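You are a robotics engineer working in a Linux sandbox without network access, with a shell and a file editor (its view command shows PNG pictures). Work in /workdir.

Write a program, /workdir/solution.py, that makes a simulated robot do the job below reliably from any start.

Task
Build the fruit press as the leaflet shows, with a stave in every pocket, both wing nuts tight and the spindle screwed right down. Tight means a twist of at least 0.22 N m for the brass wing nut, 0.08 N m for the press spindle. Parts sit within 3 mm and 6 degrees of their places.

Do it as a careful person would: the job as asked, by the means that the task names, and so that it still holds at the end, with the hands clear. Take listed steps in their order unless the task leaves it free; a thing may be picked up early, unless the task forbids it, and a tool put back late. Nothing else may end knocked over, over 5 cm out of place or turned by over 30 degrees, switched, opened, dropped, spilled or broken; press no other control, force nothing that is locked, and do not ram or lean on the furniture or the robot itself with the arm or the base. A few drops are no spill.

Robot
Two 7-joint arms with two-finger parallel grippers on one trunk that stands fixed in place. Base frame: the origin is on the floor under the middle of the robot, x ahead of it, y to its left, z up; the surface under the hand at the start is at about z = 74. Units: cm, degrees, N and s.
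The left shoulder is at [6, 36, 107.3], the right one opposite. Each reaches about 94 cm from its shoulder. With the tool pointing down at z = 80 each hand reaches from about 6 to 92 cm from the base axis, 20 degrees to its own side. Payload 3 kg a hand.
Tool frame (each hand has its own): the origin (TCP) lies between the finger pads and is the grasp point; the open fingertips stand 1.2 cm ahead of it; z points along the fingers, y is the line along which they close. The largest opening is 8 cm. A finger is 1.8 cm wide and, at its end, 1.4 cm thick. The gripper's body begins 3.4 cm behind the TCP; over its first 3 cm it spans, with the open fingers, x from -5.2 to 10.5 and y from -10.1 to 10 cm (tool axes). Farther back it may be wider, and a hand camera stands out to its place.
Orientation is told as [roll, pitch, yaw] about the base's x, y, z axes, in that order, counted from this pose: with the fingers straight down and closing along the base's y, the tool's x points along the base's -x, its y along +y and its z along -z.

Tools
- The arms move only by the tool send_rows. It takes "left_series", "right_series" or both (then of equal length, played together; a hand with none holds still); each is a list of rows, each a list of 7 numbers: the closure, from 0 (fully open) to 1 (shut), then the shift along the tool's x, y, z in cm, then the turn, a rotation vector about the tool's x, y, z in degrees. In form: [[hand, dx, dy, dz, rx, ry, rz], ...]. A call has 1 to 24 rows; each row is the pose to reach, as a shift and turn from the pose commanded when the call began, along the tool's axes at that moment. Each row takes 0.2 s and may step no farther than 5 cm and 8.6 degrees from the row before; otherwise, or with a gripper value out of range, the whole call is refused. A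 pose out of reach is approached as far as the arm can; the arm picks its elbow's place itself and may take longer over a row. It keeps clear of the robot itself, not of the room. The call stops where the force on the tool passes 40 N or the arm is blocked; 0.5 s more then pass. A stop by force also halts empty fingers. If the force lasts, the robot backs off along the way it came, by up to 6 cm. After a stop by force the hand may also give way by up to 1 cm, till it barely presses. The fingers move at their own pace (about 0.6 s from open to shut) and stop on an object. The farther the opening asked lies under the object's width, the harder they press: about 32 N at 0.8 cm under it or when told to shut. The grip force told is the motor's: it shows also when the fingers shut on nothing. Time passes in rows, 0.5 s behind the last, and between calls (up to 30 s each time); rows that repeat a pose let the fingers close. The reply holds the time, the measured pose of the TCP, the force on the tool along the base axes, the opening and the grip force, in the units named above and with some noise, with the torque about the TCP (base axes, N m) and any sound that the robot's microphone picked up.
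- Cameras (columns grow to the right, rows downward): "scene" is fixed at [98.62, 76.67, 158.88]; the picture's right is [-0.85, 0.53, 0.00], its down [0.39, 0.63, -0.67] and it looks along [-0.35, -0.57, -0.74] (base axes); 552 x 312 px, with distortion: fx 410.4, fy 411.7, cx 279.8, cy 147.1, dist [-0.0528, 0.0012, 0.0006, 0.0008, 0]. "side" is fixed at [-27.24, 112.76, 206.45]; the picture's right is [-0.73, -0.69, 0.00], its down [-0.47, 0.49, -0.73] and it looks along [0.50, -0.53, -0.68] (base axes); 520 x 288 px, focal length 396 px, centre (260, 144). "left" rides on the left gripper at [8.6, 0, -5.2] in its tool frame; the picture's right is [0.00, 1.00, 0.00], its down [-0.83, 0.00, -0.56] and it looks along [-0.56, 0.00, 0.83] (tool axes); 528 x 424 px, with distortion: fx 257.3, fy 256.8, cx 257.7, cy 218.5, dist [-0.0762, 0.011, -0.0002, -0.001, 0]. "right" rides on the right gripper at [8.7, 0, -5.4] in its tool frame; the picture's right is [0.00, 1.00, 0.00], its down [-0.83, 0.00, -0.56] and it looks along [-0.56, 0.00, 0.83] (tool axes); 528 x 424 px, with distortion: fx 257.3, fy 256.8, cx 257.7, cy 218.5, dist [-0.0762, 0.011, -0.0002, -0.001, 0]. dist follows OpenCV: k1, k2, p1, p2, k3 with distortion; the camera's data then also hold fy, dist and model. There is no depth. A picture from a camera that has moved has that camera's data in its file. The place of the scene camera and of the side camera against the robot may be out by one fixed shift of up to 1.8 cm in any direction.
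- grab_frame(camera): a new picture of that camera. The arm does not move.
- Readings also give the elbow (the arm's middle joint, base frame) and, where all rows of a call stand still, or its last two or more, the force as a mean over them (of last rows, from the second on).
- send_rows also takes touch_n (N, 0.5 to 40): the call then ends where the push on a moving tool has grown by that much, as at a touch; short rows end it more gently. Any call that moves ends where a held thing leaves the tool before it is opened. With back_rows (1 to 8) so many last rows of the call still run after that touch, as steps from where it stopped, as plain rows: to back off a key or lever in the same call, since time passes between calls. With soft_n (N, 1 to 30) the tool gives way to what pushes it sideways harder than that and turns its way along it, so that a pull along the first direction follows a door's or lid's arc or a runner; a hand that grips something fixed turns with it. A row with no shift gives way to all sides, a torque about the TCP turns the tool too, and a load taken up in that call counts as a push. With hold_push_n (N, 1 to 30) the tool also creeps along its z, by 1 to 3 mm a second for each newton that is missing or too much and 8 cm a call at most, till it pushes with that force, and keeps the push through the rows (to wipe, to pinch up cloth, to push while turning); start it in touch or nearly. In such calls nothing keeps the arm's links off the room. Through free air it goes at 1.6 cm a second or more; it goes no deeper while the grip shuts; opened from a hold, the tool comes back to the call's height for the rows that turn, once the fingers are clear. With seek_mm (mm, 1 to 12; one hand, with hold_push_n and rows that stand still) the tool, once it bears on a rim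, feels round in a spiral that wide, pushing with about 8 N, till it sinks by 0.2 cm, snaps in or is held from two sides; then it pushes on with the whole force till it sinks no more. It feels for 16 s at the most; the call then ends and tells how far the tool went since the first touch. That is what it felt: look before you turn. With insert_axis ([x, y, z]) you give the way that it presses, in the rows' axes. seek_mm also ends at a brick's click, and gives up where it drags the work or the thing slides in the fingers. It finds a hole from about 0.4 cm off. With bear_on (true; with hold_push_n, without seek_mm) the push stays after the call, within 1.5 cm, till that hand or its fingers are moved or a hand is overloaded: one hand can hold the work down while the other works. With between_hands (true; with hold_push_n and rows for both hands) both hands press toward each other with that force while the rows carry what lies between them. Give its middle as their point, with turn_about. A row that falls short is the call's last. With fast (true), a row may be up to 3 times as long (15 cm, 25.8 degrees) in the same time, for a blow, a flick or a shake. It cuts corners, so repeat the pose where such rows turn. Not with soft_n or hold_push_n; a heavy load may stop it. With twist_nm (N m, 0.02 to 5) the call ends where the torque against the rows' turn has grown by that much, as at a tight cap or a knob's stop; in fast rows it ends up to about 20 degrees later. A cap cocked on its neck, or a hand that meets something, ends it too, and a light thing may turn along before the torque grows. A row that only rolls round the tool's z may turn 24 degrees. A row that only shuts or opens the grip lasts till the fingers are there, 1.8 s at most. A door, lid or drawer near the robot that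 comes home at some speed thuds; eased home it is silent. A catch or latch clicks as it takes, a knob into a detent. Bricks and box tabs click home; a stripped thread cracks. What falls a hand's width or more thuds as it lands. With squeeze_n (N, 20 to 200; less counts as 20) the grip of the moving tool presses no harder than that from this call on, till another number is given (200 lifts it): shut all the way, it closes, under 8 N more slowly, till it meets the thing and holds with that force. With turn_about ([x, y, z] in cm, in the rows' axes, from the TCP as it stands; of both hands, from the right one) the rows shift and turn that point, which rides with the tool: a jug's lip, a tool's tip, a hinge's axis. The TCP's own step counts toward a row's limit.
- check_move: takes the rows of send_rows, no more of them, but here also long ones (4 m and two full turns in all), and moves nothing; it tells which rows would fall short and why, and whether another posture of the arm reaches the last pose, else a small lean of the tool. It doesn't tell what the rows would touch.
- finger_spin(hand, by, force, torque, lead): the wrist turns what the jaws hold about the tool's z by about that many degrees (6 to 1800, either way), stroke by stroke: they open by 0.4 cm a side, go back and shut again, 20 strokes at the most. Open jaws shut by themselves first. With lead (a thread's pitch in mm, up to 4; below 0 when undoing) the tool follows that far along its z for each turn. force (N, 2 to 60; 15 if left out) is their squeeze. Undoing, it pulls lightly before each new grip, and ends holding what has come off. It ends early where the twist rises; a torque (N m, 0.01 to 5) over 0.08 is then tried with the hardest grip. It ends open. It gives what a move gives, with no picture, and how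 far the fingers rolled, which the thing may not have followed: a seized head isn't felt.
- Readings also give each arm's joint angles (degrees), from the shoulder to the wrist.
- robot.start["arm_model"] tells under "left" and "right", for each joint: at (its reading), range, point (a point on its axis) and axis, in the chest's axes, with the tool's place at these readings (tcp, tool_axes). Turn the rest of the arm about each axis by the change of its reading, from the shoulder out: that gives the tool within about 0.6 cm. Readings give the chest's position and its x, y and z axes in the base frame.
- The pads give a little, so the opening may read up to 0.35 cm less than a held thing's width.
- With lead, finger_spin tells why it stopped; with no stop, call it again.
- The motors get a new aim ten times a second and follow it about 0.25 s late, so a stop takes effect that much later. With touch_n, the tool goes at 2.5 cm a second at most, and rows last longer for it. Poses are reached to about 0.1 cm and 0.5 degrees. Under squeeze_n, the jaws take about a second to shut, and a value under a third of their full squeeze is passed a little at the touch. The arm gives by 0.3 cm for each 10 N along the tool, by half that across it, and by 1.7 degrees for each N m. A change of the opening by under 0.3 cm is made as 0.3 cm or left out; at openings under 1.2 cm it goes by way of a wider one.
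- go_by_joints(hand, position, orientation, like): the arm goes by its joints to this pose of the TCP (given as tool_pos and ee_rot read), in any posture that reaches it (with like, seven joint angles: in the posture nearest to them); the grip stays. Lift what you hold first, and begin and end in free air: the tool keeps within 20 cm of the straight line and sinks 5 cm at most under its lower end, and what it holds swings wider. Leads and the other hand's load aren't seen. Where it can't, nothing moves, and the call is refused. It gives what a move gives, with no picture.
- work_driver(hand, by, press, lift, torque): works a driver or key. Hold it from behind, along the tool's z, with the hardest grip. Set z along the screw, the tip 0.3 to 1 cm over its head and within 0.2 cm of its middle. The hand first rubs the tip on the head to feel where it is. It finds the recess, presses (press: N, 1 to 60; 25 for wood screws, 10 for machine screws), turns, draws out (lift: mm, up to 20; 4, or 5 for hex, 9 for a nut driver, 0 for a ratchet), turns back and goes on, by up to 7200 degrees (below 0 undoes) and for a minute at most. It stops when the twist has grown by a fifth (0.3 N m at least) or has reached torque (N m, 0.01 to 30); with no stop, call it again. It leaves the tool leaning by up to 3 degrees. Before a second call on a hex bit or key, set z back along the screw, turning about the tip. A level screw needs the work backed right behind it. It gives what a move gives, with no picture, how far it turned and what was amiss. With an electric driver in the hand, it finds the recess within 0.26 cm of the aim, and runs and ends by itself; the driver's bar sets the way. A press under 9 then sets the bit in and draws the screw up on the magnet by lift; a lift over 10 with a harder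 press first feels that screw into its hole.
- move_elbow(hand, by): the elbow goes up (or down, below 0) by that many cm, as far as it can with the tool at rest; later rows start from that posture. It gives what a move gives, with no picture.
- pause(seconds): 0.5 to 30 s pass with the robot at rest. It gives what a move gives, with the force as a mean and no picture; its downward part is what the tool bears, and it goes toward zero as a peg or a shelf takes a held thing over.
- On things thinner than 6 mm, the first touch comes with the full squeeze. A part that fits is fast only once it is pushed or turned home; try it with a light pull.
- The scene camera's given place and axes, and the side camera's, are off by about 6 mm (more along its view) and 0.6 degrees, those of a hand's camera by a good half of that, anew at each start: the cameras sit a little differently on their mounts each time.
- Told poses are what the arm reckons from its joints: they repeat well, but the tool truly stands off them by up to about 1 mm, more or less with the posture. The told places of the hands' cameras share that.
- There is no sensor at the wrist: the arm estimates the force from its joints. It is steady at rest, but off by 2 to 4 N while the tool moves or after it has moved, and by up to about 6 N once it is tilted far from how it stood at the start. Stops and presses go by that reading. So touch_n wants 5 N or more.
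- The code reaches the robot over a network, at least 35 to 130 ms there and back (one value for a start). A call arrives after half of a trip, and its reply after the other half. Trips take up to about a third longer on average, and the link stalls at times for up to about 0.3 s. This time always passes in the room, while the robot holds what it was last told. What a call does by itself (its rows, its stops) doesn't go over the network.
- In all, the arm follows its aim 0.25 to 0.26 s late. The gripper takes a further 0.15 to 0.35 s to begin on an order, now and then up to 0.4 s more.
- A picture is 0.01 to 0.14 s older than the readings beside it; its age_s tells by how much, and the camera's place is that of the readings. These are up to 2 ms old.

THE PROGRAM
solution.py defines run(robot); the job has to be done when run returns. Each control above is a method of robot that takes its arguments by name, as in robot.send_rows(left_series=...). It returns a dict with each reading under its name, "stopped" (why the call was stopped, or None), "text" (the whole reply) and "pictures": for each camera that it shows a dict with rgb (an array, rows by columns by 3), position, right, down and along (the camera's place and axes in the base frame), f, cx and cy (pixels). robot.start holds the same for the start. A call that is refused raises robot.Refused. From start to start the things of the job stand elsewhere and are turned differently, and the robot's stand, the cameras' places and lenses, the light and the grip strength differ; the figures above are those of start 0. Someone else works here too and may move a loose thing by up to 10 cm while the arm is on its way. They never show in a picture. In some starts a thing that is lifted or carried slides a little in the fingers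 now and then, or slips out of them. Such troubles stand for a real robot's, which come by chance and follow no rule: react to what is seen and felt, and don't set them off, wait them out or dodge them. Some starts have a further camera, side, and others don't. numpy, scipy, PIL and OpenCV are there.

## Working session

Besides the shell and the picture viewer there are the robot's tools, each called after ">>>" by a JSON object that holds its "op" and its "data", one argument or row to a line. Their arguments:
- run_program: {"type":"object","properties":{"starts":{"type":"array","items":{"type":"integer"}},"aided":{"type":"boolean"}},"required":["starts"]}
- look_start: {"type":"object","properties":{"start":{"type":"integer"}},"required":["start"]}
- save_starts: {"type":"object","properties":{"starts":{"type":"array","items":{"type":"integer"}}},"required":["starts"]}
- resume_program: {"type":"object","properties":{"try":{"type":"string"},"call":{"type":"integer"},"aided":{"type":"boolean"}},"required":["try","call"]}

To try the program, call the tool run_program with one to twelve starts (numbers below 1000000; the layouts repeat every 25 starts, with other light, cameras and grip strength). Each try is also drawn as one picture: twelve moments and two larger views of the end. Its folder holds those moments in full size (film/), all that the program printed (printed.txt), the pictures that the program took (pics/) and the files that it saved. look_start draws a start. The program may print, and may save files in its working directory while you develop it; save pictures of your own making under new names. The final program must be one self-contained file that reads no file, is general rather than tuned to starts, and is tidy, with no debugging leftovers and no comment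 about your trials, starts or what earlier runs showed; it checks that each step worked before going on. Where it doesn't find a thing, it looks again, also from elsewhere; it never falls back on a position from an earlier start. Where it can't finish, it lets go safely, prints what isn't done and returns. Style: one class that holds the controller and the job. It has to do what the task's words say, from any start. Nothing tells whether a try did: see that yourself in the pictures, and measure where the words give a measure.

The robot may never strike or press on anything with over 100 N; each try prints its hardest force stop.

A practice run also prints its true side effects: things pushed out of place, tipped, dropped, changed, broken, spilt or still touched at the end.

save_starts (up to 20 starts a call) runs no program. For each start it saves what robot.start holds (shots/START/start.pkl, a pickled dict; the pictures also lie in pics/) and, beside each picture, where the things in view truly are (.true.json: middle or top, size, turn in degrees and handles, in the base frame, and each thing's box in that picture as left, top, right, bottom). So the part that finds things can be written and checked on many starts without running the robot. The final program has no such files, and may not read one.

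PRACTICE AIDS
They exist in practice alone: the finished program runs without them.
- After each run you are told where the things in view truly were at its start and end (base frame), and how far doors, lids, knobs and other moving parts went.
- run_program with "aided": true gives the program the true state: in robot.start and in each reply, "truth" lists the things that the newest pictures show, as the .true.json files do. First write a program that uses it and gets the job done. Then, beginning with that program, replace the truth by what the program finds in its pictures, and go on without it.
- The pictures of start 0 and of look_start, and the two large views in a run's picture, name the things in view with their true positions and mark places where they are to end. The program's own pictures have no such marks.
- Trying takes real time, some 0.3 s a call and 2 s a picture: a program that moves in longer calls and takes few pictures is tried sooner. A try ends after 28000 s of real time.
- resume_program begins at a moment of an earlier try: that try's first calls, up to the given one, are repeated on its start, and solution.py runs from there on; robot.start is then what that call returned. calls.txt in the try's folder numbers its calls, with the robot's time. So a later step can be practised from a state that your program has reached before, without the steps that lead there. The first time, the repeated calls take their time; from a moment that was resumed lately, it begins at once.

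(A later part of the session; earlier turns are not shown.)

>>> {"op": "run_program", "data": {
  "starts": [252,253,254,255,256,257,258,259,260,261,262,263]
}}

```text
start 252: the program ran to its end; ended at 1410 s after 844 calls; force stops 0; side effects: none; picture: runs/076_start252/film.png
truly, at the start (base frame, cm): press pan middle [73.9, 14.1, 81.7], turned 104.0 degrees; drain plate middle [74.4, 41.5, 75.3], turned -178.0 degrees; beech stave middle [51.7, 51.4, 79.0], turned -90.0 degrees; beech stave middle [51.7, 46.0, 79.0], turned -90.0 degrees; beech stave middle [51.7, 40.6, 79.0], turned -90.0 degrees; beech stave middle [51.7, 35.2, 79.0], turned -90.0 degrees; beech stave middle [56.7, 51.4, 79.0], turned -90.0 degrees; beech stave middle [56.7, 46.0, 79.0], turned -90.0 degrees; beech stave middle [56.7, 40.6, 79.0], turned -90.0 degrees; beech stave middle [56.7, 35.2, 79.0], turned -90.0 degrees; beech stave middle [61.7, 51.4, 79.0], turned -90.0 degrees; beech stave middle [61.7, 46.0, 79.0], turned -90.0 degrees; beech stave middle [61.7, 40.6, 79.0], turned -90.0 degrees; beech stave middle [61.7, 35.2, 79.0], turned -90.0 degrees; red hoop middle [80.0, -16.4, 74.8], turned 141.0 degrees; pressure plate middle [86.9, 50.2, 76.7], turned 20.0 degrees
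truly, at the end (base frame, cm): press pan middle [63.4, 10.7, 81.7], turned 135.0 degrees; drain plate middle [62.6, 9.9, 78.3], turned 137.0 degrees; beech stave middle [59.9, 14.5, 81.5], turned -150.0 degrees; beech stave middle [62.6, 15.1, 81.5], turned 0.0 degrees; beech stave middle [65.2, 14.4, 81.5], turned -30.0 degrees; beech stave middle [67.1, 12.5, 81.5], turned -61.0 degrees; beech stave middle [67.8, 9.9, 81.5], turned -90.0 degrees; beech stave middle [67.0, 7.2, 81.5], turned -120.0 degrees; beech stave middle [65.1, 5.3, 81.5], turned -150.0 degrees; beech stave middle [62.5, 4.7, 81.5], turned -1.0 degrees; beech stave middle [59.9, 5.4, 81.5], turned -30.0 degrees; beech stave middle [57.9, 7.3, 81.5], turned -61.0 degrees; beech stave middle [57.3, 10.0, 81.5], turned -90.0 degrees; beech stave middle [58.0, 12.5, 81.5], turned -121.0 degrees; red hoop middle [62.6, 9.9, 85.4], turned 134.0 degrees; pressure plate middle [62.5, 9.9, 82.3], turned -55.0 degrees
The drain is in place.
The stave 1 is in place.
The stave 2 is in place.
The stave 3 is in place.
The stave 4 is in place.
The stave 5 is in place.
The stave 6 is in place.
The stave 7 is in place.
The stave 8 is in place.
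The stave 9 is in place.
The stave 10 is in place.
The stave 11 is in place.
The stave 12 is in place.
The hoop is in place.
The plate is in place.
The beam is in place.
Trouble: the first nut slipped out of the fingers.
The first nut holds a twist of 0.88 N m.
The first nut is in place.
The second nut holds a twist of 0.69 N m.
The second nut is in place.
The spindle holds a twist of 1.21 N m.
The spindle is in place.
The press is built.

start 253: the program ran to its end; ended at 1301 s after 765 calls; force stops 0; side effects: none; picture: runs/076_start253/film.png
truly, at the start (base frame, cm): press pan middle [60.8, -0.5, 81.7], turned 81.0 degrees; drain plate middle [79.1, 25.3, 75.3], turned -111.0 degrees; beech stave middle [49.7, 34.8, 79.0], turned -83.0 degrees; beech stave middle [50.4, 29.4, 79.0], turned -83.0 degrees; beech stave middle [51.0, 24.1, 79.0], turned -83.0 degrees; beech stave middle [51.7, 18.7, 79.0], turned -83.0 degrees; beech stave middle [54.7, 35.4, 79.0], turned -83.0 degrees; beech stave middle [55.3, 30.1, 79.0], turned -83.0 degrees; beech stave middle [56.0, 24.7, 79.0], turned -83.0 degrees; beech stave middle [56.7, 19.3, 79.0], turned -83.0 degrees; beech stave middle [59.7, 36.0, 79.0], turned -83.0 degrees; beech stave middle [60.3, 30.7, 79.0], turned -83.0 degrees; beech stave middle [61.0, 25.3, 79.0], turned -83.0 degrees; beech stave middle [61.6, 19.9, 79.0], turned -83.0 degrees; red hoop middle [78.4, -31.2, 74.8], turned 85.0 degrees; pressure plate middle [76.4, 42.7, 76.7], turned 64.0 degrees
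truly, at the end (base frame, cm): press pan middle [60.8, -0.5, 81.7], turned 81.0 degrees; drain plate middle [59.7, -0.4, 78.3], turned -120.0 degrees; beech stave middle [61.8, 4.4, 81.5], turned -24.0 degrees; beech stave middle [63.8, 2.7, 81.5], turned -54.0 degrees; beech stave middle [64.8, 0.2, 81.5], turned -84.0 degrees; beech stave middle [64.4, -2.4, 81.5], turned -114.0 degrees; beech stave middle [62.7, -4.5, 81.5], turned -144.0 degrees; beech stave middle [60.2, -5.6, 81.5], turned 6.0 degrees; beech stave middle [57.4, -5.1, 81.5], turned -24.0 degrees; beech stave middle [55.4, -3.4, 81.5], turned -54.0 degrees; beech stave middle [54.4, -0.9, 81.5], turned -84.0 degrees; beech stave middle [54.8, 1.8, 81.5], turned -114.0 degrees; beech stave middle [56.5, 3.9, 81.5], turned -144.0 degrees; beech stave middle [59.0, 4.9, 81.5], turned 6.0 degrees; red hoop middle [59.6, -0.3, 85.4], turned -99.0 degrees; pressure plate middle [59.5, -0.3, 82.3], turned 40.0 degrees
The drain is in place.
The stave 1 is in place.
The stave 2 is in place.
The stave 3 is in place.
The stave 4 is in place.
The stave 5 is in place.
The stave 6 is in place.
The stave 7 is in place.
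The stave 8 is in place.
The stave 9 is in place.
The stave 10 is in place.
The stave 11 is in place.
The stave 12 is in place.
The hoop is in place.
The plate is in place.
The beam is in place.
The first nut holds a twist of 0.80 N m.
The first nut is in place.
The second nut holds a twist of 0.79 N m.
The second nut is in place.
The spindle holds a twist of 1.38 N m.
The spindle is in place.
The press is built.

start 254: the program ran to its end; ended at 1345 s after 824 calls; force stops 0; side effects: none; picture: runs/076_start254/film.png
truly, at the start (base frame, cm): press pan middle [71.3, 1.3, 81.7], turned -97.0 degrees; drain plate middle [75.0, 23.9, 75.3], turned -19.0 degrees; beech stave middle [53.3, 41.1, 79.0], turned -88.0 degrees; beech stave middle [53.5, 35.8, 79.0], turned -88.0 degrees; beech stave middle [53.7, 30.4, 79.0], turned -88.0 degrees; beech stave middle [53.9, 25.0, 79.0], turned -88.0 degrees; beech stave middle [58.3, 41.3, 79.0], turned -88.0 degrees; beech stave middle [58.5, 35.9, 79.0], turned -88.0 degrees; beech stave middle [58.7, 30.5, 79.0], turned -88.0 degrees; beech stave middle [58.9, 25.1, 79.0], turned -88.0 degrees; beech stave middle [63.3, 41.5, 79.0], turned -88.0 degrees; beech stave middle [63.5, 36.1, 79.0], turned -88.0 degrees; beech stave middle [63.7, 30.7, 79.0], turned -88.0 degrees; beech stave middle [63.9, 25.3, 79.0], turned -88.0 degrees; red hoop middle [73.1, -25.3, 74.8], turned 90.0 degrees; pressure plate middle [79.0, 44.4, 76.7], turned 33.0 degrees
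truly, at the end (base frame, cm): press pan middle [63.7, 1.3, 81.7], turned -70.0 degrees; drain plate middle [64.9, 1.6, 78.3], turned -59.0 degrees; beech stave middle [65.3, -3.5, 81.5], turned 5.0 degrees; beech stave middle [62.6, -3.1, 81.5], turned -25.0 degrees; beech stave middle [60.6, -1.3, 81.5], turned -55.0 degrees; beech stave middle [59.6, 1.2, 81.5], turned -85.0 degrees; beech stave middle [60.1, 3.9, 81.5], turned -115.0 degrees; beech stave middle [61.9, 6.0, 81.5], turned -145.0 degrees; beech stave middle [64.4, 6.9, 81.5], turned 5.0 degrees; beech stave middle [67.1, 6.4, 81.5], turned -25.0 degrees; beech stave middle [69.1, 4.7, 81.5], turned -55.0 degrees; beech stave middle [70.1, 2.1, 81.5], turned -85.0 degrees; beech stave middle [69.6, -0.5, 81.5], turned -115.0 degrees; beech stave middle [67.8, -2.6, 81.5], turned -145.0 degrees; red hoop middle [64.8, 1.7, 85.4], turned -70.0 degrees; pressure plate middle [64.8, 1.6, 82.3], turned -36.0 degrees
The drain is in place.
The stave 1 is in place.
The stave 2 is in place.
The stave 3 is in place.
The stave 4 is in place.
The stave 5 is in place.
The stave 6 is in place.
The stave 7 is in place.
The stave 8 is in place.
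The stave 9 is in place.
The stave 10 is in place.
The stave 11 is in place.
The stave 12 is in place.
The hoop is in place.
The plate is in place.
The beam is in place.
The first nut holds a twist of 0.77 N m.
The first nut is in place.
The second nut holds a twist of 0.68 N m.
The second nut is in place.
The spindle holds a twist of 0.61 N m.
The spindle is in place.
The press is built.

start 255: the program ran to its end; ended at 1457 s after 837 calls; force stops 0; side effects: none; picture: runs/076_start255/film.png
truly, at the start (base frame, cm): press pan middle [50.7, 12.7, 81.7], turned -170.0 degrees; drain plate middle [68.1, 31.5, 75.3], turned 149.0 degrees; beech stave middle [41.9, 43.2, 79.0], turned -70.0 degrees; beech stave middle [43.8, 38.1, 79.0], turned -70.0 degrees; beech stave middle [45.6, 33.0, 79.0], turned -70.0 degrees; beech stave middle [47.4, 27.9, 79.0], turned -70.0 degrees; beech stave middle [46.6, 44.9, 79.0], turned -70.0 degrees; beech stave middle [48.5, 39.8, 79.0], turned -70.0 degrees; beech stave middle [50.3, 34.7, 79.0], turned -70.0 degrees; beech stave middle [52.1, 29.6, 79.0], turned -70.0 degrees; beech stave middle [51.3, 46.6, 79.0], turned -70.0 degrees; beech stave middle [53.2, 41.5, 79.0], turned -70.0 degrees; beech stave middle [55.0, 36.4, 79.0], turned -70.0 degrees; beech stave middle [56.8, 31.3, 79.0], turned -70.0 degrees; red hoop middle [63.1, -14.5, 74.8], turned 92.0 degrees; pressure plate middle [70.5, 45.4, 76.7], turned 161.0 degrees
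truly, at the end (base frame, cm): press pan middle [50.7, 12.6, 81.7], turned -169.0 degrees; drain plate middle [50.9, 11.4, 78.3], turned 160.0 degrees; beech stave middle [45.6, 11.9, 81.5], turned -94.0 degrees; beech stave middle [48.6, 16.2, 81.5], turned -154.0 degrees; beech stave middle [55.6, 13.8, 81.5], turned -64.0 degrees; beech stave middle [56.1, 11.1, 81.5], turned -94.0 degrees; beech stave middle [55.2, 8.5, 81.5], turned -124.0 degrees; beech stave middle [53.1, 6.7, 81.5], turned -154.0 degrees; beech stave middle [50.5, 6.2, 81.5], turned -4.0 degrees; beech stave middle [47.9, 7.1, 81.5], turned -34.0 degrees; beech stave middle [46.1, 9.2, 81.5], turned -64.0 degrees; red hoop middle [50.9, 11.5, 85.4], turned -169.0 degrees; pressure plate middle [50.9, 11.4, 82.3], turned 82.0 degrees; press crossbar middle [50.9, 11.4, 88.4], turned 11.0 degrees; brass wing nut middle [61.7, 13.5, 89.6], turned -48.0 degrees; brass wing nut middle [40.1, 9.4, 89.6], turned 31.0 degrees
The drain is in place.
The stave 1 is in place.
The stave 2 is in place.
The stave 3 is in place.
The stave 4 is in place.
The stave 5 is in place.
The stave 6 is in place.
The stave 7 is in place.
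The stave 8 is in place.
The stave 9 is in place.
The stave 10 is in place.
The stave 11 is in place.
The stave 12 is in place.
The hoop is in place.
The plate is in place.
The beam is in place.
The first nut holds a twist of 0.84 N m.
The first nut is in place.
The second nut holds a twist of 0.68 N m.
The second nut is in place.
Trouble: the spindle slipped out of the fingers.
Trouble: the spindle slipped out of the fingers.
The spindle holds a twist of 0.49 N m.
The spindle is in place.
The press is built.

start 256: the program ran to its end; ended at 1371 s after 800 calls; force stops 0; side effects: none; picture: runs/076_start256/film.png
truly, at the start (base frame, cm): press pan middle [73.1, 3.0, 81.7], turned -173.0 degrees; drain plate middle [92.8, 23.5, 75.3], turned 108.0 degrees; beech stave middle [60.5, 43.3, 79.0], turned -99.0 degrees; beech stave middle [59.7, 38.0, 79.0], turned -99.0 degrees; beech stave middle [58.9, 32.7, 79.0], turned -99.0 degrees; beech stave middle [58.1, 27.3, 79.0], turned -99.0 degrees; beech stave middle [65.5, 42.6, 79.0], turned -99.0 degrees; beech stave middle [64.7, 37.2, 79.0], turned -99.0 degrees; beech stave middle [63.9, 31.9, 79.0], turned -99.0 degrees; beech stave middle [63.1, 26.6, 79.0], turned -99.0 degrees; beech stave middle [70.4, 41.8, 79.0], turned -99.0 degrees; beech stave middle [69.6, 36.5, 79.0], turned -99.0 degrees; beech stave middle [68.8, 31.2, 79.0], turned -99.0 degrees; beech stave middle [68.0, 25.8, 79.0], turned -99.0 degrees; red hoop middle [88.0, -27.2, 74.8], turned 41.0 degrees; pressure plate middle [89.3, 49.0, 76.7], turned -32.0 degrees
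truly, at the end (base frame, cm): press pan middle [65.2, 6.8, 81.7], turned 133.0 degrees; drain plate middle [64.3, 6.0, 78.3], turned 151.0 degrees; beech stave middle [61.9, 10.6, 81.5], turned -152.0 degrees; beech stave middle [64.5, 11.2, 81.5], turned -2.0 degrees; beech stave middle [67.1, 10.4, 81.5], turned -32.0 degrees; beech stave middle [68.9, 8.5, 81.5], turned -62.0 degrees; beech stave middle [69.5, 5.8, 81.5], turned -92.0 degrees; beech stave middle [68.8, 3.2, 81.5], turned -122.0 degrees; beech stave middle [66.8, 1.3, 81.5], turned -152.0 degrees; beech stave middle [64.2, 0.7, 81.5], turned -2.0 degrees; beech stave middle [61.6, 1.5, 81.5], turned -32.0 degrees; beech stave middle [59.7, 3.6, 81.5], turned -62.0 degrees; beech stave middle [59.1, 6.2, 81.5], turned -92.0 degrees; beech stave middle [59.9, 8.8, 81.5], turned -122.0 degrees; red hoop middle [64.4, 6.1, 85.4], turned 134.0 degrees; pressure plate middle [64.4, 6.0, 82.3], turned 26.0 degrees
The drain is in place.
The stave 1 is in place.
The stave 2 is in place.
The stave 3 is in place.
The stave 4 is in place.
The stave 5 is in place.
The stave 6 is in place.
The stave 7 is in place.
The stave 8 is in place.
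The stave 9 is in place.
The stave 10 is in place.
The stave 11 is in place.
The stave 12 is in place.
The hoop is in place.
The plate is in place.
The beam is in place.
The first nut holds a twist of 0.84 N m.
The first nut is in place.
The second nut holds a twist of 0.82 N m.
The second nut is in place.
The spindle holds a twist of 2.04 N m.
The spindle is in place.
The press is built.

start 257: the program ran to its end; ended at 1430 s after 816 calls; force stops 0; side effects: none; picture: runs/076_start257/film.png
truly, at the start (base frame, cm): press pan middle [66.7, 11.0, 81.7], turned -3.0 degrees; drain plate middle [81.3, 40.0, 75.3], turned 168.0 degrees; beech stave middle [57.5, 52.8, 79.0], turned -108.0 degrees; beech stave middle [55.8, 47.7, 79.0], turned -108.0 degrees; beech stave middle [54.1, 42.6, 79.0], turned -108.0 degrees; beech stave middle [52.4, 37.4, 79.0], turned -108.0 degrees; beech stave middle [62.3, 51.2, 79.0], turned -108.0 degrees; beech stave middle [60.6, 46.1, 79.0], turned -108.0 degrees; beech stave middle [58.9, 41.0, 79.0], turned -108.0 degrees; beech stave middle [57.2, 35.9, 79.0], turned -108.0 degrees; beech stave middle [67.0, 49.7, 79.0], turned -108.0 degrees; beech stave middle [65.3, 44.5, 79.0], turned -108.0 degrees; beech stave middle [63.6, 39.4, 79.0], turned -108.0 degrees; beech stave middle [61.9, 34.3, 79.0], turned -108.0 degrees; red hoop middle [81.0, -9.2, 74.8], turned -80.0 degrees; pressure plate middle [73.1, 63.6, 76.7], turned -73.0 degrees
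truly, at the end (base frame, cm): press pan middle [59.7, 9.3, 81.7], turned -39.0 degrees; drain plate middle [60.5, 10.4, 78.3], turned 129.0 degrees; beech stave middle [63.6, 6.1, 81.5], turned -144.0 degrees; beech stave middle [61.0, 5.1, 81.5], turned 6.0 degrees; beech stave middle [58.3, 5.5, 81.5], turned -24.0 degrees; beech stave middle [56.3, 7.2, 81.5], turned -54.0 degrees; beech stave middle [55.3, 9.8, 81.5], turned -84.0 degrees; beech stave middle [55.7, 12.4, 81.5], turned -114.0 degrees; beech stave middle [57.4, 14.6, 81.5], turned -144.0 degrees; beech stave middle [60.0, 15.5, 81.5], turned 6.0 degrees; beech stave middle [62.6, 15.1, 81.5], turned -24.0 degrees; beech stave middle [64.8, 13.4, 81.5], turned -54.0 degrees; beech stave middle [65.7, 10.8, 81.5], turned -84.0 degrees; beech stave middle [65.3, 8.2, 81.5], turned -114.0 degrees; red hoop middle [60.6, 10.3, 85.4], turned -40.0 degrees; pressure plate middle [60.5, 10.4, 82.3], turned -127.0 degrees
The drain is in place.
The stave 1 is in place.
The stave 2 is in place.
The stave 3 is in place.
The stave 4 is in place.
The stave 5 is in place.
The stave 6 is in place.
The stave 7 is in place.
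The stave 8 is in place.
The stave 9 is in place.
The stave 10 is in place.
The stave 11 is in place.
The stave 12 is in place.
The hoop is in place.
The plate is in place.
Trouble: the beam slipped out of the fingers.
The beam is in place.
The first nut holds a twist of 0.74 N m.
The first nut is in place.
The second nut holds a twist of 0.71 N m.
The second nut is in place.
The spindle holds a twist of 0.53 N m.
The spindle is in place.
The press is built.

start 258: the program ran to its end; ended at 1487 s after 898 calls; force stops 0; side effects: none; picture: runs/076_start258/film.png
truly, at the start (base frame, cm): press pan middle [79.1, 12.5, 81.7], turned -6.0 degrees; drain plate middle [76.2, 31.6, 75.3], turned -3.0 degrees; beech stave middle [57.4, 44.4, 79.0], turned -87.0 degrees; beech stave middle [57.7, 39.0, 79.0], turned -87.0 degrees; beech stave middle [58.0, 33.6, 79.0], turned -87.0 degrees; beech stave middle [58.2, 28.2, 79.0], turned -87.0 degrees; beech stave middle [62.4, 44.6, 79.0], turned -87.0 degrees; beech stave middle [62.7, 39.2, 79.0], turned -87.0 degrees; beech stave middle [63.0, 33.8, 79.0], turned -87.0 degrees; beech stave middle [63.2, 28.5, 79.0], turned -87.0 degrees; beech stave middle [67.4, 44.9, 79.0], turned -87.0 degrees; beech stave middle [67.7, 39.5, 79.0], turned -87.0 degrees; beech stave middle [68.0, 34.1, 79.0], turned -87.0 degrees; beech stave middle [68.2, 28.7, 79.0], turned -87.0 degrees; red hoop middle [79.8, -18.8, 74.8], turned -90.0 degrees; pressure plate middle [80.5, 44.4, 76.7], turned 5.0 degrees
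truly, at the end (base frame, cm): press pan middle [64.6, 9.3, 81.7], turned -45.0 degrees; drain plate middle [65.4, 10.1, 78.3], turned 87.0 degrees; beech stave middle [68.0, 5.6, 81.5], turned -150.0 degrees; beech stave middle [65.4, 4.9, 81.5], turned 0.0 degrees; beech stave middle [62.8, 5.6, 81.5], turned -30.0 degrees; beech stave middle [60.9, 7.5, 81.5], turned -60.0 degrees; beech stave middle [60.2, 10.1, 81.5], turned -90.0 degrees; beech stave middle [60.9, 12.7, 81.5], turned -120.0 degrees; beech stave middle [62.8, 14.7, 81.5], turned -150.0 degrees; beech stave middle [65.4, 15.4, 81.5], turned 0.0 degrees; beech stave middle [68.0, 14.7, 81.5], turned -30.0 degrees; beech stave middle [69.9, 12.7, 81.5], turned -60.0 degrees; beech stave middle [70.7, 10.2, 81.5], turned -90.0 degrees; beech stave middle [70.0, 7.5, 81.5], turned -120.0 degrees; red hoop middle [65.4, 10.3, 85.4], turned -44.0 degrees; pressure plate middle [65.4, 10.2, 82.3], turned -24.0 degrees
The drain is in place.
The stave 1 is in place.
The stave 2 is in place.
The stave 3 is in place.
The stave 4 is in place.
The stave 5 is in place.
The stave 6 is in place.
The stave 7 is in place.
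The stave 8 is in place.
The stave 9 is in place.
The stave 10 is in place.
The stave 11 is in place.
The stave 12 is in place.
Trouble: the hoop is not where it was seen.
The hoop is in place.
The plate is in place.
The beam is in place.
The first nut holds a twist of 0.76 N m.
The first nut is in place.
The second nut holds a twist of 0.79 N m.
The second nut is in place.
The spindle holds a twist of 0.50 N m.
The spindle is in place.
The press is built.

start 259: the program ran to its end; ended at 1384 s after 820 calls; force stops 0; side effects: none; picture: runs/076_start259/film.png
truly, at the start (base frame, cm): press pan middle [61.9, -0.5, 81.7], turned -33.0 degrees; drain plate middle [78.7, 22.9, 75.3], turned -98.0 degrees; beech stave middle [51.0, 41.9, 79.0], turned -91.0 degrees; beech stave middle [50.9, 36.5, 79.0], turned -91.0 degrees; beech stave middle [50.8, 31.1, 79.0], turned -91.0 degrees; beech stave middle [50.7, 25.7, 79.0], turned -91.0 degrees; beech stave middle [56.0, 41.9, 79.0], turned -91.0 degrees; beech stave middle [55.9, 36.5, 79.0], turned -91.0 degrees; beech stave middle [55.8, 31.1, 79.0], turned -91.0 degrees; beech stave middle [55.7, 25.7, 79.0], turned -91.0 degrees; beech stave middle [61.0, 41.8, 79.0], turned -91.0 degrees; beech stave middle [60.9, 36.4, 79.0], turned -91.0 degrees; beech stave middle [60.8, 31.0, 79.0], turned -91.0 degrees; beech stave middle [60.7, 25.6, 79.0], turned -91.0 degrees; red hoop middle [76.5, -27.6, 74.8], turned -127.0 degrees; pressure plate middle [80.2, 39.4, 76.7], turned 139.0 degrees
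truly, at the end (base frame, cm): press pan middle [61.9, -0.6, 81.7], turned -33.0 degrees; drain plate middle [62.6, 0.4, 78.3], turned -116.0 degrees; beech stave middle [66.1, -3.4, 81.5], turned -138.0 degrees; beech stave middle [63.6, -4.7, 81.5], turned 12.0 degrees; beech stave middle [60.9, -4.5, 81.5], turned -18.0 degrees; beech stave middle [58.7, -3.1, 81.5], turned -48.0 degrees; beech stave middle [57.4, -0.7, 81.5], turned -78.0 degrees; beech stave middle [57.6, 2.0, 81.5], turned -108.0 degrees; beech stave middle [59.0, 4.3, 81.5], turned -138.0 degrees; beech stave middle [61.4, 5.5, 81.5], turned -168.0 degrees; beech stave middle [64.1, 5.5, 81.5], turned -18.0 degrees; beech stave middle [66.4, 4.0, 81.5], turned -48.0 degrees; beech stave middle [67.7, 1.6, 81.5], turned -78.0 degrees; beech stave middle [67.5, -1.1, 81.5], turned -107.0 degrees; red hoop middle [62.6, 0.4, 85.4], turned 148.0 degrees; pressure plate middle [62.6, 0.4, 82.3], turned 91.0 degrees
The drain is in place.
The stave 1 is in place.
The stave 2 is in place.
The stave 3 is in place.
The stave 4 is in place.
The stave 5 is in place.
The stave 6 is in place.
The stave 7 is in place.
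The stave 8 is in place.
The stave 9 is in place.
The stave 10 is in place.
The stave 11 is in place.
The stave 12 is in place.
The hoop is in place.
The plate is in place.
The beam is in place.
The first nut holds a twist of 0.96 N m.
The first nut is in place.
The second nut holds a twist of 0.93 N m.
The second nut is in place.
Trouble: the spindle is not where it was seen.
The spindle holds a twist of 1.76 N m.
The spindle is in place.
The press is built.

start 260: the program ran to its end; ended at 1446 s after 877 calls; force stops 1, the hardest at 40 N; side effects: none; picture: runs/076_start260/film.png
truly, at the start (base frame, cm): press pan middle [80.3, 1.7, 81.7], turned -106.0 degrees; drain plate middle [83.2, 35.5, 75.3], turned -53.0 degrees; beech stave middle [59.6, 45.6, 79.0], turned -80.0 degrees; beech stave middle [60.5, 40.3, 79.0], turned -80.0 degrees; beech stave middle [61.5, 35.0, 79.0], turned -80.0 degrees; beech stave middle [62.4, 29.7, 79.0], turned -80.0 degrees; beech stave middle [64.5, 46.5, 79.0], turned -80.0 degrees; beech stave middle [65.4, 41.2, 79.0], turned -80.0 degrees; beech stave middle [66.4, 35.9, 79.0], turned -80.0 degrees; beech stave middle [67.3, 30.6, 79.0], turned -80.0 degrees; beech stave middle [69.4, 47.4, 79.0], turned -80.0 degrees; beech stave middle [70.4, 42.1, 79.0], turned -80.0 degrees; beech stave middle [71.3, 36.7, 79.0], turned -80.0 degrees; beech stave middle [72.2, 31.4, 79.0], turned -80.0 degrees; red hoop middle [84.8, -23.9, 74.8], turned -89.0 degrees; pressure plate middle [88.6, 50.1, 76.7], turned 11.0 degrees
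truly, at the end (base frame, cm): press pan middle [64.7, 2.2, 81.7], turned -62.0 degrees; drain plate middle [65.8, 2.8, 78.3], turned -10.0 degrees; beech stave middle [66.9, -2.4, 81.5], turned -167.0 degrees; beech stave middle [64.2, -2.3, 81.5], turned -17.0 degrees; beech stave middle [61.9, -0.9, 81.5], turned -47.0 degrees; beech stave middle [60.6, 1.5, 81.5], turned -77.0 degrees; beech stave middle [60.7, 4.2, 81.5], turned -107.0 degrees; beech stave middle [62.1, 6.6, 81.5], turned -137.0 degrees; beech stave middle [64.5, 7.8, 81.5], turned 13.0 degrees; beech stave middle [67.2, 7.8, 81.5], turned -17.0 degrees; beech stave middle [69.6, 6.3, 81.5], turned -47.0 degrees; beech stave middle [70.8, 3.9, 81.5], turned -77.0 degrees; beech stave middle [70.7, 1.2, 81.5], turned -107.0 degrees; beech stave middle [69.3, -1.1, 81.5], turned -137.0 degrees; red hoop middle [65.8, 2.8, 85.4], turned 119.0 degrees; pressure plate middle [65.8, 2.7, 82.3], turned 70.0 degrees
The drain is in place.
The stave 1 is in place.
The stave 2 is in place.
The stave 3 is in place.
The stave 4 is in place.
The stave 5 is in place.
The stave 6 is in place.
The stave 7 is in place.
The stave 8 is in place.
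The stave 9 is in place.
The stave 10 is in place.
The stave 11 is in place.
The stave 12 is in place.
Trouble: the fingers missed the hoop.
The hoop is in place.
The plate is in place.
The beam is in place.
The first nut holds a twist of 0.80 N m.
The first nut is in place.
Trouble: the second nut slipped out of the fingers.
The second nut holds a twist of 0.86 N m.
The second nut is in place.
The spindle holds a twist of 0.94 N m.
The spindle is in place.
The press is built.

start 261: the program ran to its end; ended at 1465 s after 871 calls; force stops 0; side effects: none; picture: runs/076_start261/film.png
truly, at the start (base frame, cm): press pan middle [79.6, 11.2, 81.7], turned 3.0 degrees; drain plate middle [92.3, 35.0, 75.3], turned -69.0 degrees; beech stave middle [64.7, 44.2, 79.0], turned -82.0 degrees; beech stave middle [65.5, 38.9, 79.0], turned -82.0 degrees; beech stave middle [66.2, 33.5, 79.0], turned -82.0 degrees; beech stave middle [66.9, 28.1, 79.0], turned -82.0 degrees; beech stave middle [69.7, 44.9, 79.0], turned -82.0 degrees; beech stave middle [70.4, 39.5, 79.0], turned -82.0 degrees; beech stave middle [71.1, 34.2, 79.0], turned -82.0 degrees; beech stave middle [71.9, 28.8, 79.0], turned -82.0 degrees; beech stave middle [74.6, 45.5, 79.0], turned -82.0 degrees; beech stave middle [75.4, 40.2, 79.0], turned -82.0 degrees; beech stave middle [76.1, 34.8, 79.0], turned -82.0 degrees; beech stave middle [76.8, 29.5, 79.0], turned -82.0 degrees; red hoop middle [91.2, -16.2, 74.8], turned -120.0 degrees; pressure plate middle [91.5, 60.5, 76.7], turned 133.0 degrees
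truly, at the end (base frame, cm): press pan middle [67.4, 6.6, 81.7], turned -55.0 degrees; drain plate middle [68.5, 7.3, 78.3], turned -4.0 degrees; beech stave middle [70.2, 2.4, 81.5], turned -160.0 degrees; beech stave middle [67.5, 2.1, 81.5], turned -10.0 degrees; beech stave middle [65.1, 3.3, 81.5], turned -40.0 degrees; beech stave middle [63.5, 5.5, 81.5], turned -70.0 degrees; beech stave middle [63.3, 8.2, 81.5], turned -100.0 degrees; beech stave middle [64.4, 10.6, 81.5], turned -130.0 degrees; beech stave middle [66.6, 12.2, 81.5], turned 20.0 degrees; beech stave middle [69.3, 12.4, 81.5], turned -10.0 degrees; beech stave middle [71.8, 11.3, 81.5], turned -40.0 degrees; beech stave middle [73.4, 9.1, 81.5], turned -70.0 degrees; beech stave middle [73.6, 6.3, 81.5], turned -100.0 degrees; beech stave middle [72.4, 3.9, 81.5], turned -130.0 degrees; red hoop middle [68.4, 7.4, 85.4], turned -55.0 degrees; pressure plate middle [68.4, 7.3, 82.3], turned -12.0 degrees
The drain is in place.
The stave 1 is in place.
The stave 2 is in place.
The stave 3 is in place.
The stave 4 is in place.
The stave 5 is in place.
The stave 6 is in place.
The stave 7 is in place.
The stave 8 is in place.
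The stave 9 is in place.
The stave 10 is in place.
The stave 11 is in place.
The stave 12 is in place.
The hoop is in place.
Trouble: the plate is not where it was seen.
The plate is in place.
The beam is in place.
The first nut holds a twist of 0.95 N m.
The first nut is in place.
The second nut holds a twist of 0.87 N m.
The second nut is in place.
The spindle holds a twist of 1.72 N m.
The spindle is in place.
The press is built.

start 262: the program ran to its end; ended at 1064 s after 664 calls; force stops 0; side effects: none; picture: runs/076_start262/film.png
truly, at the start (base frame, cm): press pan middle [72.3, 15.6, 81.7], turned 92.0 degrees; drain plate middle [89.1, 27.4, 75.3], turned 89.0 degrees; beech stave middle [60.3, 52.1, 79.0], turned -77.0 degrees; beech stave middle [61.5, 46.9, 79.0], turned -77.0 degrees; beech stave middle [62.7, 41.6, 79.0], turned -77.0 degrees; beech stave middle [63.8, 36.3, 79.0], turned -77.0 degrees; beech stave middle [65.1, 53.3, 79.0], turned -77.0 degrees; beech stave middle [66.3, 48.0, 79.0], turned -77.0 degrees; beech stave middle [67.5, 42.7, 79.0], turned -77.0 degrees; beech stave middle [68.7, 37.5, 79.0], turned -77.0 degrees; beech stave middle [70.0, 54.4, 79.0], turned -77.0 degrees; beech stave middle [71.2, 49.1, 79.0], turned -77.0 degrees; beech stave middle [72.4, 43.8, 79.0], turned -77.0 degrees; beech stave middle [73.6, 38.6, 79.0], turned -77.0 degrees; red hoop middle [80.6, -11.8, 74.8], turned 146.0 degrees; pressure plate middle [90.3, 49.9, 76.7], turned 36.0 degrees
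truly, at the end (base frame, cm): press pan middle [66.3, 12.4, 81.7], turned 120.0 degrees; drain plate middle [65.2, 11.8, 78.3], turned -166.0 degrees; beech stave middle [63.9, 16.8, 81.5], turned 15.0 degrees; beech stave middle [66.7, 16.8, 81.5], turned -15.0 degrees; beech stave middle [69.0, 15.4, 81.5], turned -45.0 degrees; beech stave middle [70.3, 13.1, 81.5], turned -75.0 degrees; beech stave middle [70.3, 10.4, 81.5], turned -105.0 degrees; beech stave middle [69.0, 8.0, 81.5], turned -135.0 degrees; beech stave middle [66.7, 6.7, 81.5], turned 15.0 degrees; beech stave middle [63.9, 6.7, 81.5], turned -15.0 degrees; beech stave middle [61.6, 8.0, 81.5], turned -45.0 degrees; beech stave middle [60.2, 10.4, 81.5], turned -75.0 degrees; beech stave middle [60.2, 13.1, 81.5], turned -105.0 degrees; beech stave middle [61.6, 15.4, 81.5], turned -135.0 degrees; red hoop middle [65.4, 11.7, 85.4], turned 119.0 degrees; pressure plate middle [65.3, 11.7, 82.3], turned 81.0 degrees
The drain is in place.
The stave 1 is in place.
The stave 2 is in place.
The stave 3 is in place.
The stave 4 is in place.
The stave 5 is in place.
The stave 6 is in place.
The stave 7 is in place.
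The stave 8 is in place.
The stave 9 is in place.
The stave 10 is in place.
The stave 11 is in place.
The stave 12 is in place.
The hoop is in place.
The plate is in place.
The beam is in place.
The first nut holds a twist of 0.93 N m.
The first nut is in place.
Trouble: the second nut is not seen in the fingers.
Trouble: the second nut is not seen in the fingers.
Trouble: the second nut is not seen in the fingers.
Trouble: the second nut is not seen in the fingers.
Trouble: the second nut is not seen in the fingers.
Trouble: the second nut is not seen in the fingers.
Trouble: the second nut is not seen in the fingers.
Trouble: the second nut is not seen in the fingers.
Trouble: the second nut is not seen in the fingers.
Not done: second nut, spindle.

start 263: the program ran to its end; ended at 1364 s after 816 calls; force stops 0; side effects: none; picture: runs/076_start263/film.png
truly, at the start (base frame, cm): press pan middle [65.4, 3.1, 81.7], turned 67.0 degrees; drain plate middle [86.2, -6.1, 75.3], turned 101.0 degrees; beech stave middle [62.0, 43.8, 79.0], turned -80.0 degrees; beech stave middle [63.0, 38.5, 79.0], turned -80.0 degrees; beech stave middle [63.9, 33.1, 79.0], turned -80.0 degrees; beech stave middle [64.9, 27.8, 79.0], turned -80.0 degrees; beech stave middle [66.9, 44.7, 79.0], turned -80.0 degrees; beech stave middle [67.9, 39.3, 79.0], turned -80.0 degrees; beech stave middle [68.8, 34.0, 79.0], turned -80.0 degrees; beech stave middle [69.8, 28.7, 79.0], turned -80.0 degrees; beech stave middle [71.9, 45.5, 79.0], turned -80.0 degrees; beech stave middle [72.8, 40.2, 79.0], turned -80.0 degrees; beech stave middle [73.8, 34.9, 79.0], turned -80.0 degrees; beech stave middle [74.7, 29.6, 79.0], turned -80.0 degrees; red hoop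 middle [83.4, -25.4, 74.8], turned 57.0 degrees; pressure plate middle [94.1, 38.0, 76.7], turned -101.0 degrees
truly, at the end (base frame, cm): press pan middle [58.9, 1.1, 81.7], turned 67.0 degrees; drain plate middle [57.8, 1.6, 78.3], turned -13.0 degrees; beech stave middle [61.0, 5.7, 81.5], turned -38.0 degrees; beech stave middle [62.7, 3.5, 81.5], turned -68.0 degrees; beech stave middle [63.0, 0.9, 81.5], turned -98.0 degrees; beech stave middle [61.9, -1.7, 81.5], turned -128.0 degrees; beech stave middle [59.8, -3.3, 81.5], turned -158.0 degrees; beech stave middle [57.1, -3.6, 81.5], turned -8.0 degrees; beech stave middle [54.6, -2.6, 81.5], turned -38.0 degrees; beech stave middle [52.9, -0.4, 81.5], turned -68.0 degrees; beech stave middle [52.6, 2.3, 81.5], turned -98.0 degrees; beech stave middle [53.7, 4.8, 81.5], turned -128.0 degrees; beech stave middle [55.9, 6.5, 81.5], turned -158.0 degrees; beech stave middle [58.6, 6.8, 81.5], turned -8.0 degrees; red hoop middle [57.8, 1.6, 85.4], turned 67.0 degrees; pressure plate middle [57.7, 1.6, 82.3], turned -34.0 degrees
The drain is in place.
The stave 1 is in place.
The stave 2 is in place.
The stave 3 is in place.
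The stave 4 is in place.
The stave 5 is in place.
The stave 6 is in place.
The stave 7 is in place.
The stave 8 is in place.
The stave 9 is in place.
The stave 10 is in place.
The stave 11 is in place.
The stave 12 is in place.
The hoop is in place.
The plate is in place.
The beam is in place.
The first nut holds a twist of 0.74 N m.
The first nut is in place.
The second nut holds a twist of 0.72 N m.
The second nut is in place.
The spindle holds a twist of 0.60 N m.
The spindle is in place.
The press is built.
```

```bash
cd /workdir; ls runs/076_start262/pics | grep png | tail -n 32 | tr '\n' ' '; echo; sed -n '/def measure_load/,/^    def [a-z_]*(self.*:$/p' src/6_eyes.py; grep -n "    def " src/6_eyes.py; python3 tmp/tp.py 076_start262 4 0.8 $(ls runs/076_start262/pics | grep png | tail -n 28 | head -n 8 | cut -c1-3 | sed 's/^0*//')
```

```text
430_left.png 441_left.png 446_right.png 455_right.png 462_right.png 468_left.png 482_left.png 492_left.png 502_left.png 506_right.png 517_right.png 524_right.png 527_right.png 540_right.png 628_right.png 639_right.png 642_right.png 645_right.png 653_right.png 656_right.png 660_right.png 663_right.png 674_right.png 677_right.png 680_right.png 683_right.png 691_right.png 695_right.png 698_right.png 701_right.png 712_right.png 715_right.png 
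    def measure_load(self, view):
        """Measures how the part sits in the fingers, where it may have slid or swung; tells whether it was seen."""
        load, axes = self.load, view.tool[:3, :3]
        kind, hold = self.things[load.name].kind, load.hold
        if kind == "stave" and load.grasp.fits:
            hold = inverse(load.grasp.tool)
            hold[2, 3] = load.hold[2, 3]
            pose = fit([view], shape_of("stave tip", hold), view.tool, (0.4, 0, 0.05, 0, 3, 0), (16, 8, 4, 2), axes)[0]
            pose, share, _ = fit([view], shape_of("held stave", hold), pose, (0.05, 0.08, 0.03, 0.5, 0.3, 0.7), (4, 3, 2), axes)
        else:
            play, turn = (0.03, 5 if load.grasp.fits else 0.7) if kind in THREADS else (0.15, 0.7)
            shape = shape_of(kind, hold)
            steady = best_fit(fit([view], shape, view.tool @ upright(yaw=yaw), (play, 0.05, 0.08, 0.2, 0.4, turn), (7, 5, 3, 2), axes)
                              for yaw in (0, turn, -turn))
            slid = best_fit(fit([view], shape, raised(view.tool, -drop), (0.3, 0.08, 0.3, 0.5, 3, turn), (18, 13, 9, 7, 5, 3, 2)[first:], axes)
                            for drop in (0, 0.5, 1.0) for first in (0, 3))
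            way = np.linalg.norm(transform(slid[0] - view.tool, hold[:3, 3]))
            pose, share, _ = slid if slid[1] > steady[1] + 0.08 + 0.06 * way else steady
        if share > 0.45:
            load.hold = inverse(view.tool) @ pose @ hold
        return share > 0.45
3:    def known(self, *without):
8:    def terrain(self, *without):
11:    def gap_to(self, names, points):
15:    def cover(self, near, *without):
22:    def look(self, hand):
28:    def look_at(self, hand, point, distance=24.0, turn=0.0, aside=0.0, pitches=(12, 0, -10, -20, -30)):
40:    def overview(self, sway=0.0):
51:    def close_views(self, point, distance=24.0, count=2, first=0):
61:    def note(self, name, kind, pose, carrier=None):
64:    def lose(self, name, trouble):
68:    def fitted(self, name):
71:    def riders(self, name):
74:    def shift(self, name, pose):
80:    def candidates(self, name, kind, views, around=None):
108:    def survey(self):
129:    def inspect(self, name, count=1):
136:    def homes(self, name):
144:    def shown_at(self, name, home, views):
153:    def find_at_home(self, name, views):
162:    def shown_aslant(self, name, level, views):
170:    def find_ajar(self, name, views):
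178:    def find(self, name, views=None):
202:    def empty_pockets(self):
206:    def fit_pan(self, views, mount_spread=None):
213:        def shape(eye):
217:        def fine(pose, _, mount):
231:    def calibrate(self, hand):
242:    def measure(self, name, views):
269:    def measure_fallen_nut(self, name, views):
278:    def confirm(self, name, view):
282:    def measure_spindle(self, views):
297:    def measure_stave(self, name, views):
315:    def measure_load(self, view):
```

View /workdir/tmp/a.png

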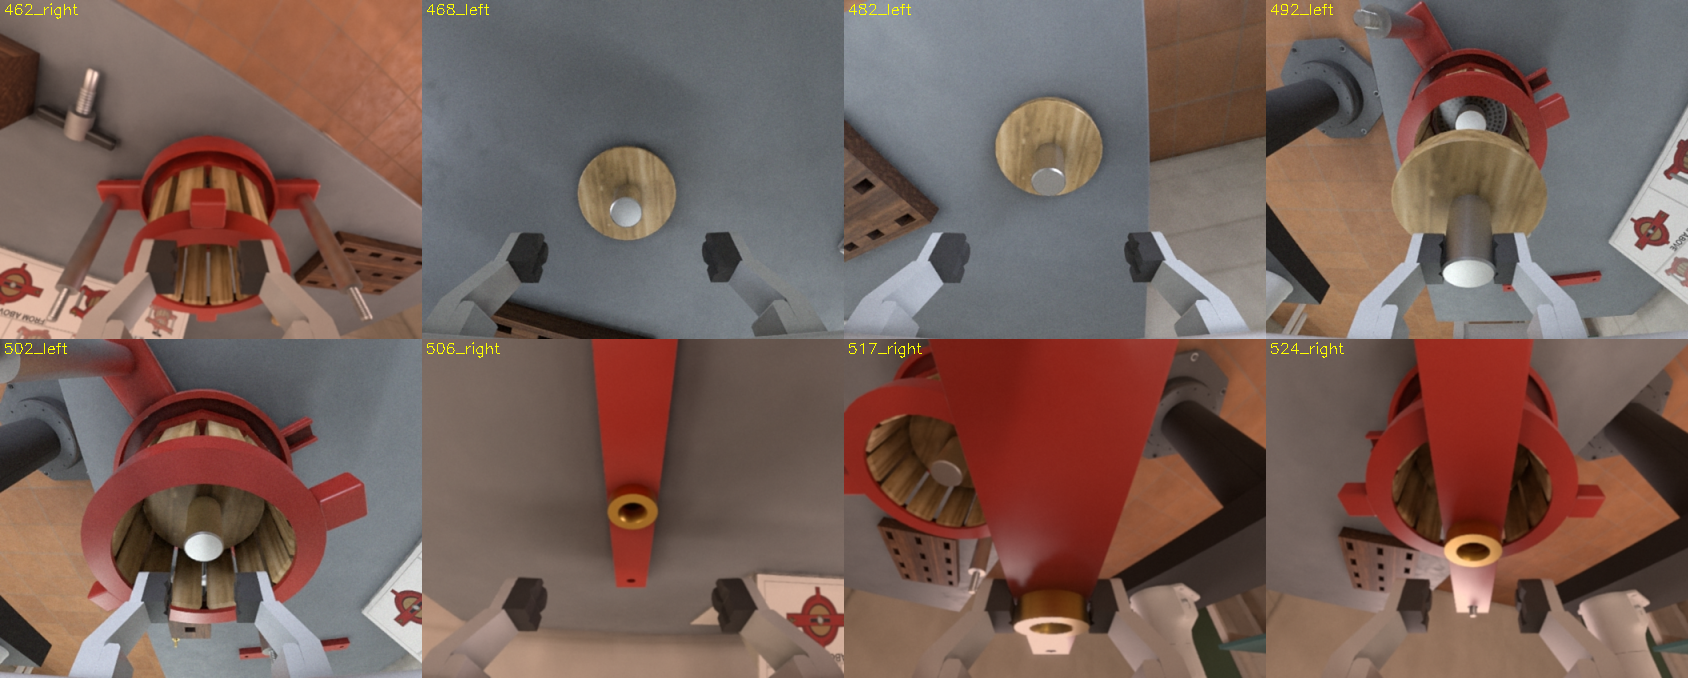

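```bash
cd /workdir && python3 tmp/tp.py 076_start262 3 1.05 540 628 639 653 677 712; sed -n '/^def fit(/,/^def [a-z_]*(.*:$/p' src/3_vision.py; grep -n "^def " src/3_vision.py; sed -n '/^def nut_edges/,/^def /p;/if kind == "nut"/,+14p' src/2_shapes.py
```

```text
def fit(views, shape, pose, spread, reaches=(4, 3, 2, 1.5), axes=np.eye(3), cover=None, mount_spread=None, mount=None):
    """Fits a pose to the edges in the views; returns it, the share of its edges that were found, and the mount.

    shape(eye) gives the edges, spread how far each of the six freedoms (along the axes) is likely to be off,
    cover the points of things that may hide it. With mount_spread the camera's mount is fitted as well,
    beginning from the one given or from the one known. Edges that pass out of sight on the way count as not found.
    """
    sigma = np.r_[spread, [] if mount_spread is None else mount_spread]
    free = np.flatnonzero(sigma)
    state = np.r_[np.zeros(6), [] if mount_spread is None else views[0].lens.mount if mount is None else mount]
    depths = [None if cover is None else depth_map(view, cover) for view in views]

    def mount_of(values):
        return None if mount_spread is None else values[6:]

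    def misses(values):
        moved = nudged(pose, values, axes)
        return np.concatenate([((project(view, transform(moved, points), mount_of(values)) - pixels) * normals).sum(1)
                               for view, points, pixels, normals in found])

    visible = 0.0
    for reach in reaches:
        now, found, expected = nudged(pose, state, axes), [], []
        for view, depth in zip(views, depths):
            eye = camera_pose(view, mount_of(state))[:3, 3]
            for local, name in shape(transform(inverse(now), eye)):
                edges = placed(now, local)
                shown = in_sight(view, project(view, edges[:, :3], mount_of(state)))
                if depth is not None:
                    shown &= np.linalg.norm(edges[:, :3] - view.told[:3, 3], axis=1) < depth[patches(view, edges[:, :3])] + 1.8
                expected.extend(shown)
                if shown.any():
                    pixels, normals, good = find_edges(view, edges[shown], name, reach, mount_of(state))
                    found.append((view, local[shown][good, :3], pixels[good], normals[good]))
        if sum(len(points) for _, points, _, _ in found) < 8:
            return pose, 0.0, mount_of(state)
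        visible = max(visible, np.mean(expected))
        for _ in range(3):
            miss = misses(state)
            slopes = np.stack([(misses(state + 1e-4 * np.eye(len(state))[k]) - miss) / 1e-4 for k in free], 1)
            weight, stiffness = 1 / (1 + (4 * miss / reach) ** 2), (0.35 / sigma[free]) ** 2
            state[free] -= np.linalg.solve(slopes.T @ (slopes * weight[:, None]) + np.diag(stiffness),
                                           slopes.T @ (miss * weight) + stiffness * state[free])
    return nudged(pose, state, axes), float((abs(misses(state)) < 0.6 * reaches[-1]).sum() / visible / len(expected)), mount_of(state)


def best_fit(fits):
9:def finger_boxes(gap):
15:def make_view(picture, lens, tool, gap):
34:def camera_pose(view, mount=None):
39:def project(view, points, mount=None):
51:def sample(image, pixels, method=cv2.INTER_LINEAR):
56:def in_sight(view, pixels):
61:def channel(view, name):
71:def hues(view):
76:def colour_class(view, name):
95:def plan_view(views, xs, ys, height, name, cover=None):
107:def detect(views, kind, region, count=1, allowed=None, yaws=None, cover=None):
131:def carve(views, name, region, cover, alike, cell):
146:def detect_staves(views, region, cover, alike, count=3, cell=0.5):
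166:def find_edges(view, edges, name, reach, mount):
193:def depth_map(view, points):
201:def unobstructed(view, points, cover, margin=0.0):
207:def patches(view, points):
212:def fit(views, shape, pose, spread, reaches=(4, 3, 2, 1.5), axes=np.eye(3), cover=None, mount_spread=None, mount=None):
258:def best_fit(fits):
262:def fit_lookalikes(views, kind, found, spread, cover):
272:def colour_share(views, kind, pose, cover):
282:def stands_out(views, kind, pose):
288:def table_front(views):
295:def table_side(views, front, start):
302:def table_hue(views):
    if kind == "nut":
        wings = np.vstack([outline([(s * x, y, z) for x, z in WING for y in (0.19, -0.19)], eye, 0.25, 0.3) for s in (1, -1)])
        wings = wings[abs(wings[:, 0]) > 0.95]
        if eye[2] < 0.25 * np.linalg.norm(eye) or abs(eye[1]) > 0.9 * np.linalg.norm(eye):
            body = outline(np.vstack([circle(0.87, 0, 1, 12), circle(0.74, NUT_TOP, 1, 12)])[:, :3], eye, 0.2, 0.1)
            return [(np.vstack([body[(abs(body[:, 0]) < 0.5) | (body[:, 2] < 0.1)], wings]), "yellow")]
        body = np.vstack([facing(circle(0.87, 0, 1, 24), eye), facing(circle(0.74, NUT_TOP, 1, 24), eye, -1)])
        return [(circle(0.42, NUT_TOP, -1, 14), "R"), (np.vstack([body[abs(body[:, 1]) > 0.4], wings]), "yellow")]
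    if kind == "block":
        return [(rectangle(0.8, 0.8, BLOCK_TOP, -1, 5, 5), "R"), (rectangle(3.2, 3.2, BLOCK_TOP, 1, 8, 8), "any")]
    if kind == "stave":
        return [(outline(STAVE_CORNERS, eye), "wood")]
    if kind == "held stave":
        return [(outline(STAVE_CORNERS, eye), "all")] + edges_of("stave tip", eye)
    if kind == "stave tip":
    if kind == "nut":
        return [(1.5, "yellow", (r < 0.8) | (ax < 1.7) & (ay < 0.3), (r < 3.4) & ((r > 2.5) | (ay > 1.4)))]
    if kind == "block":
        square = np.maximum(ax, ay)
        return [(BLOCK_TOP, "warm", (square > 1.2) & (square < 3.1), (square > 4.6) & (square < 5.6)),
                (BLOCK_TOP, "hole", square < 0.7, (square > 1.2) & (square < 2.4))]
    if kind == "rack":
        tops = (abs(wrapped(x - 2.7, 5.4)) < 1.1) & (abs(wrapped(y, 5.0)) < 0.45) & (ax < 10) & (ay < 7)
        return [(RACK_TOP, "warm", (ax < 10.2) & (ay < 6.4), (ax < 12.6) & (ay < 8.8) & ((ax > 11.2) | (ay > 7.4))),
                (RACK_FLOOR + STAVE, "yellow", tops, (ax < 13) & (ay < 9) & ~tops)]
    if kind == "leaflet":
        return [(0.5, "steel", (x > 0.5) & (x < 2) & (ay < 20.5), (x > -3) & (x < -1) & (ay < 20.5) | (x > 0) & (x < 2) & (ay > 22) & (ay < 25))]
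    handle = (ax > 1.4) & (ax < 3.8) & (ay < 0.55)
    if kind == "lying spindle":
        return [(1.4, "black", handle, (ax < 0.9) & (y > -0.5) & (y < 2) | (ax > 1.9) & (ax < 3.8) & (y > 1.4) & (y < 2.6)),
```

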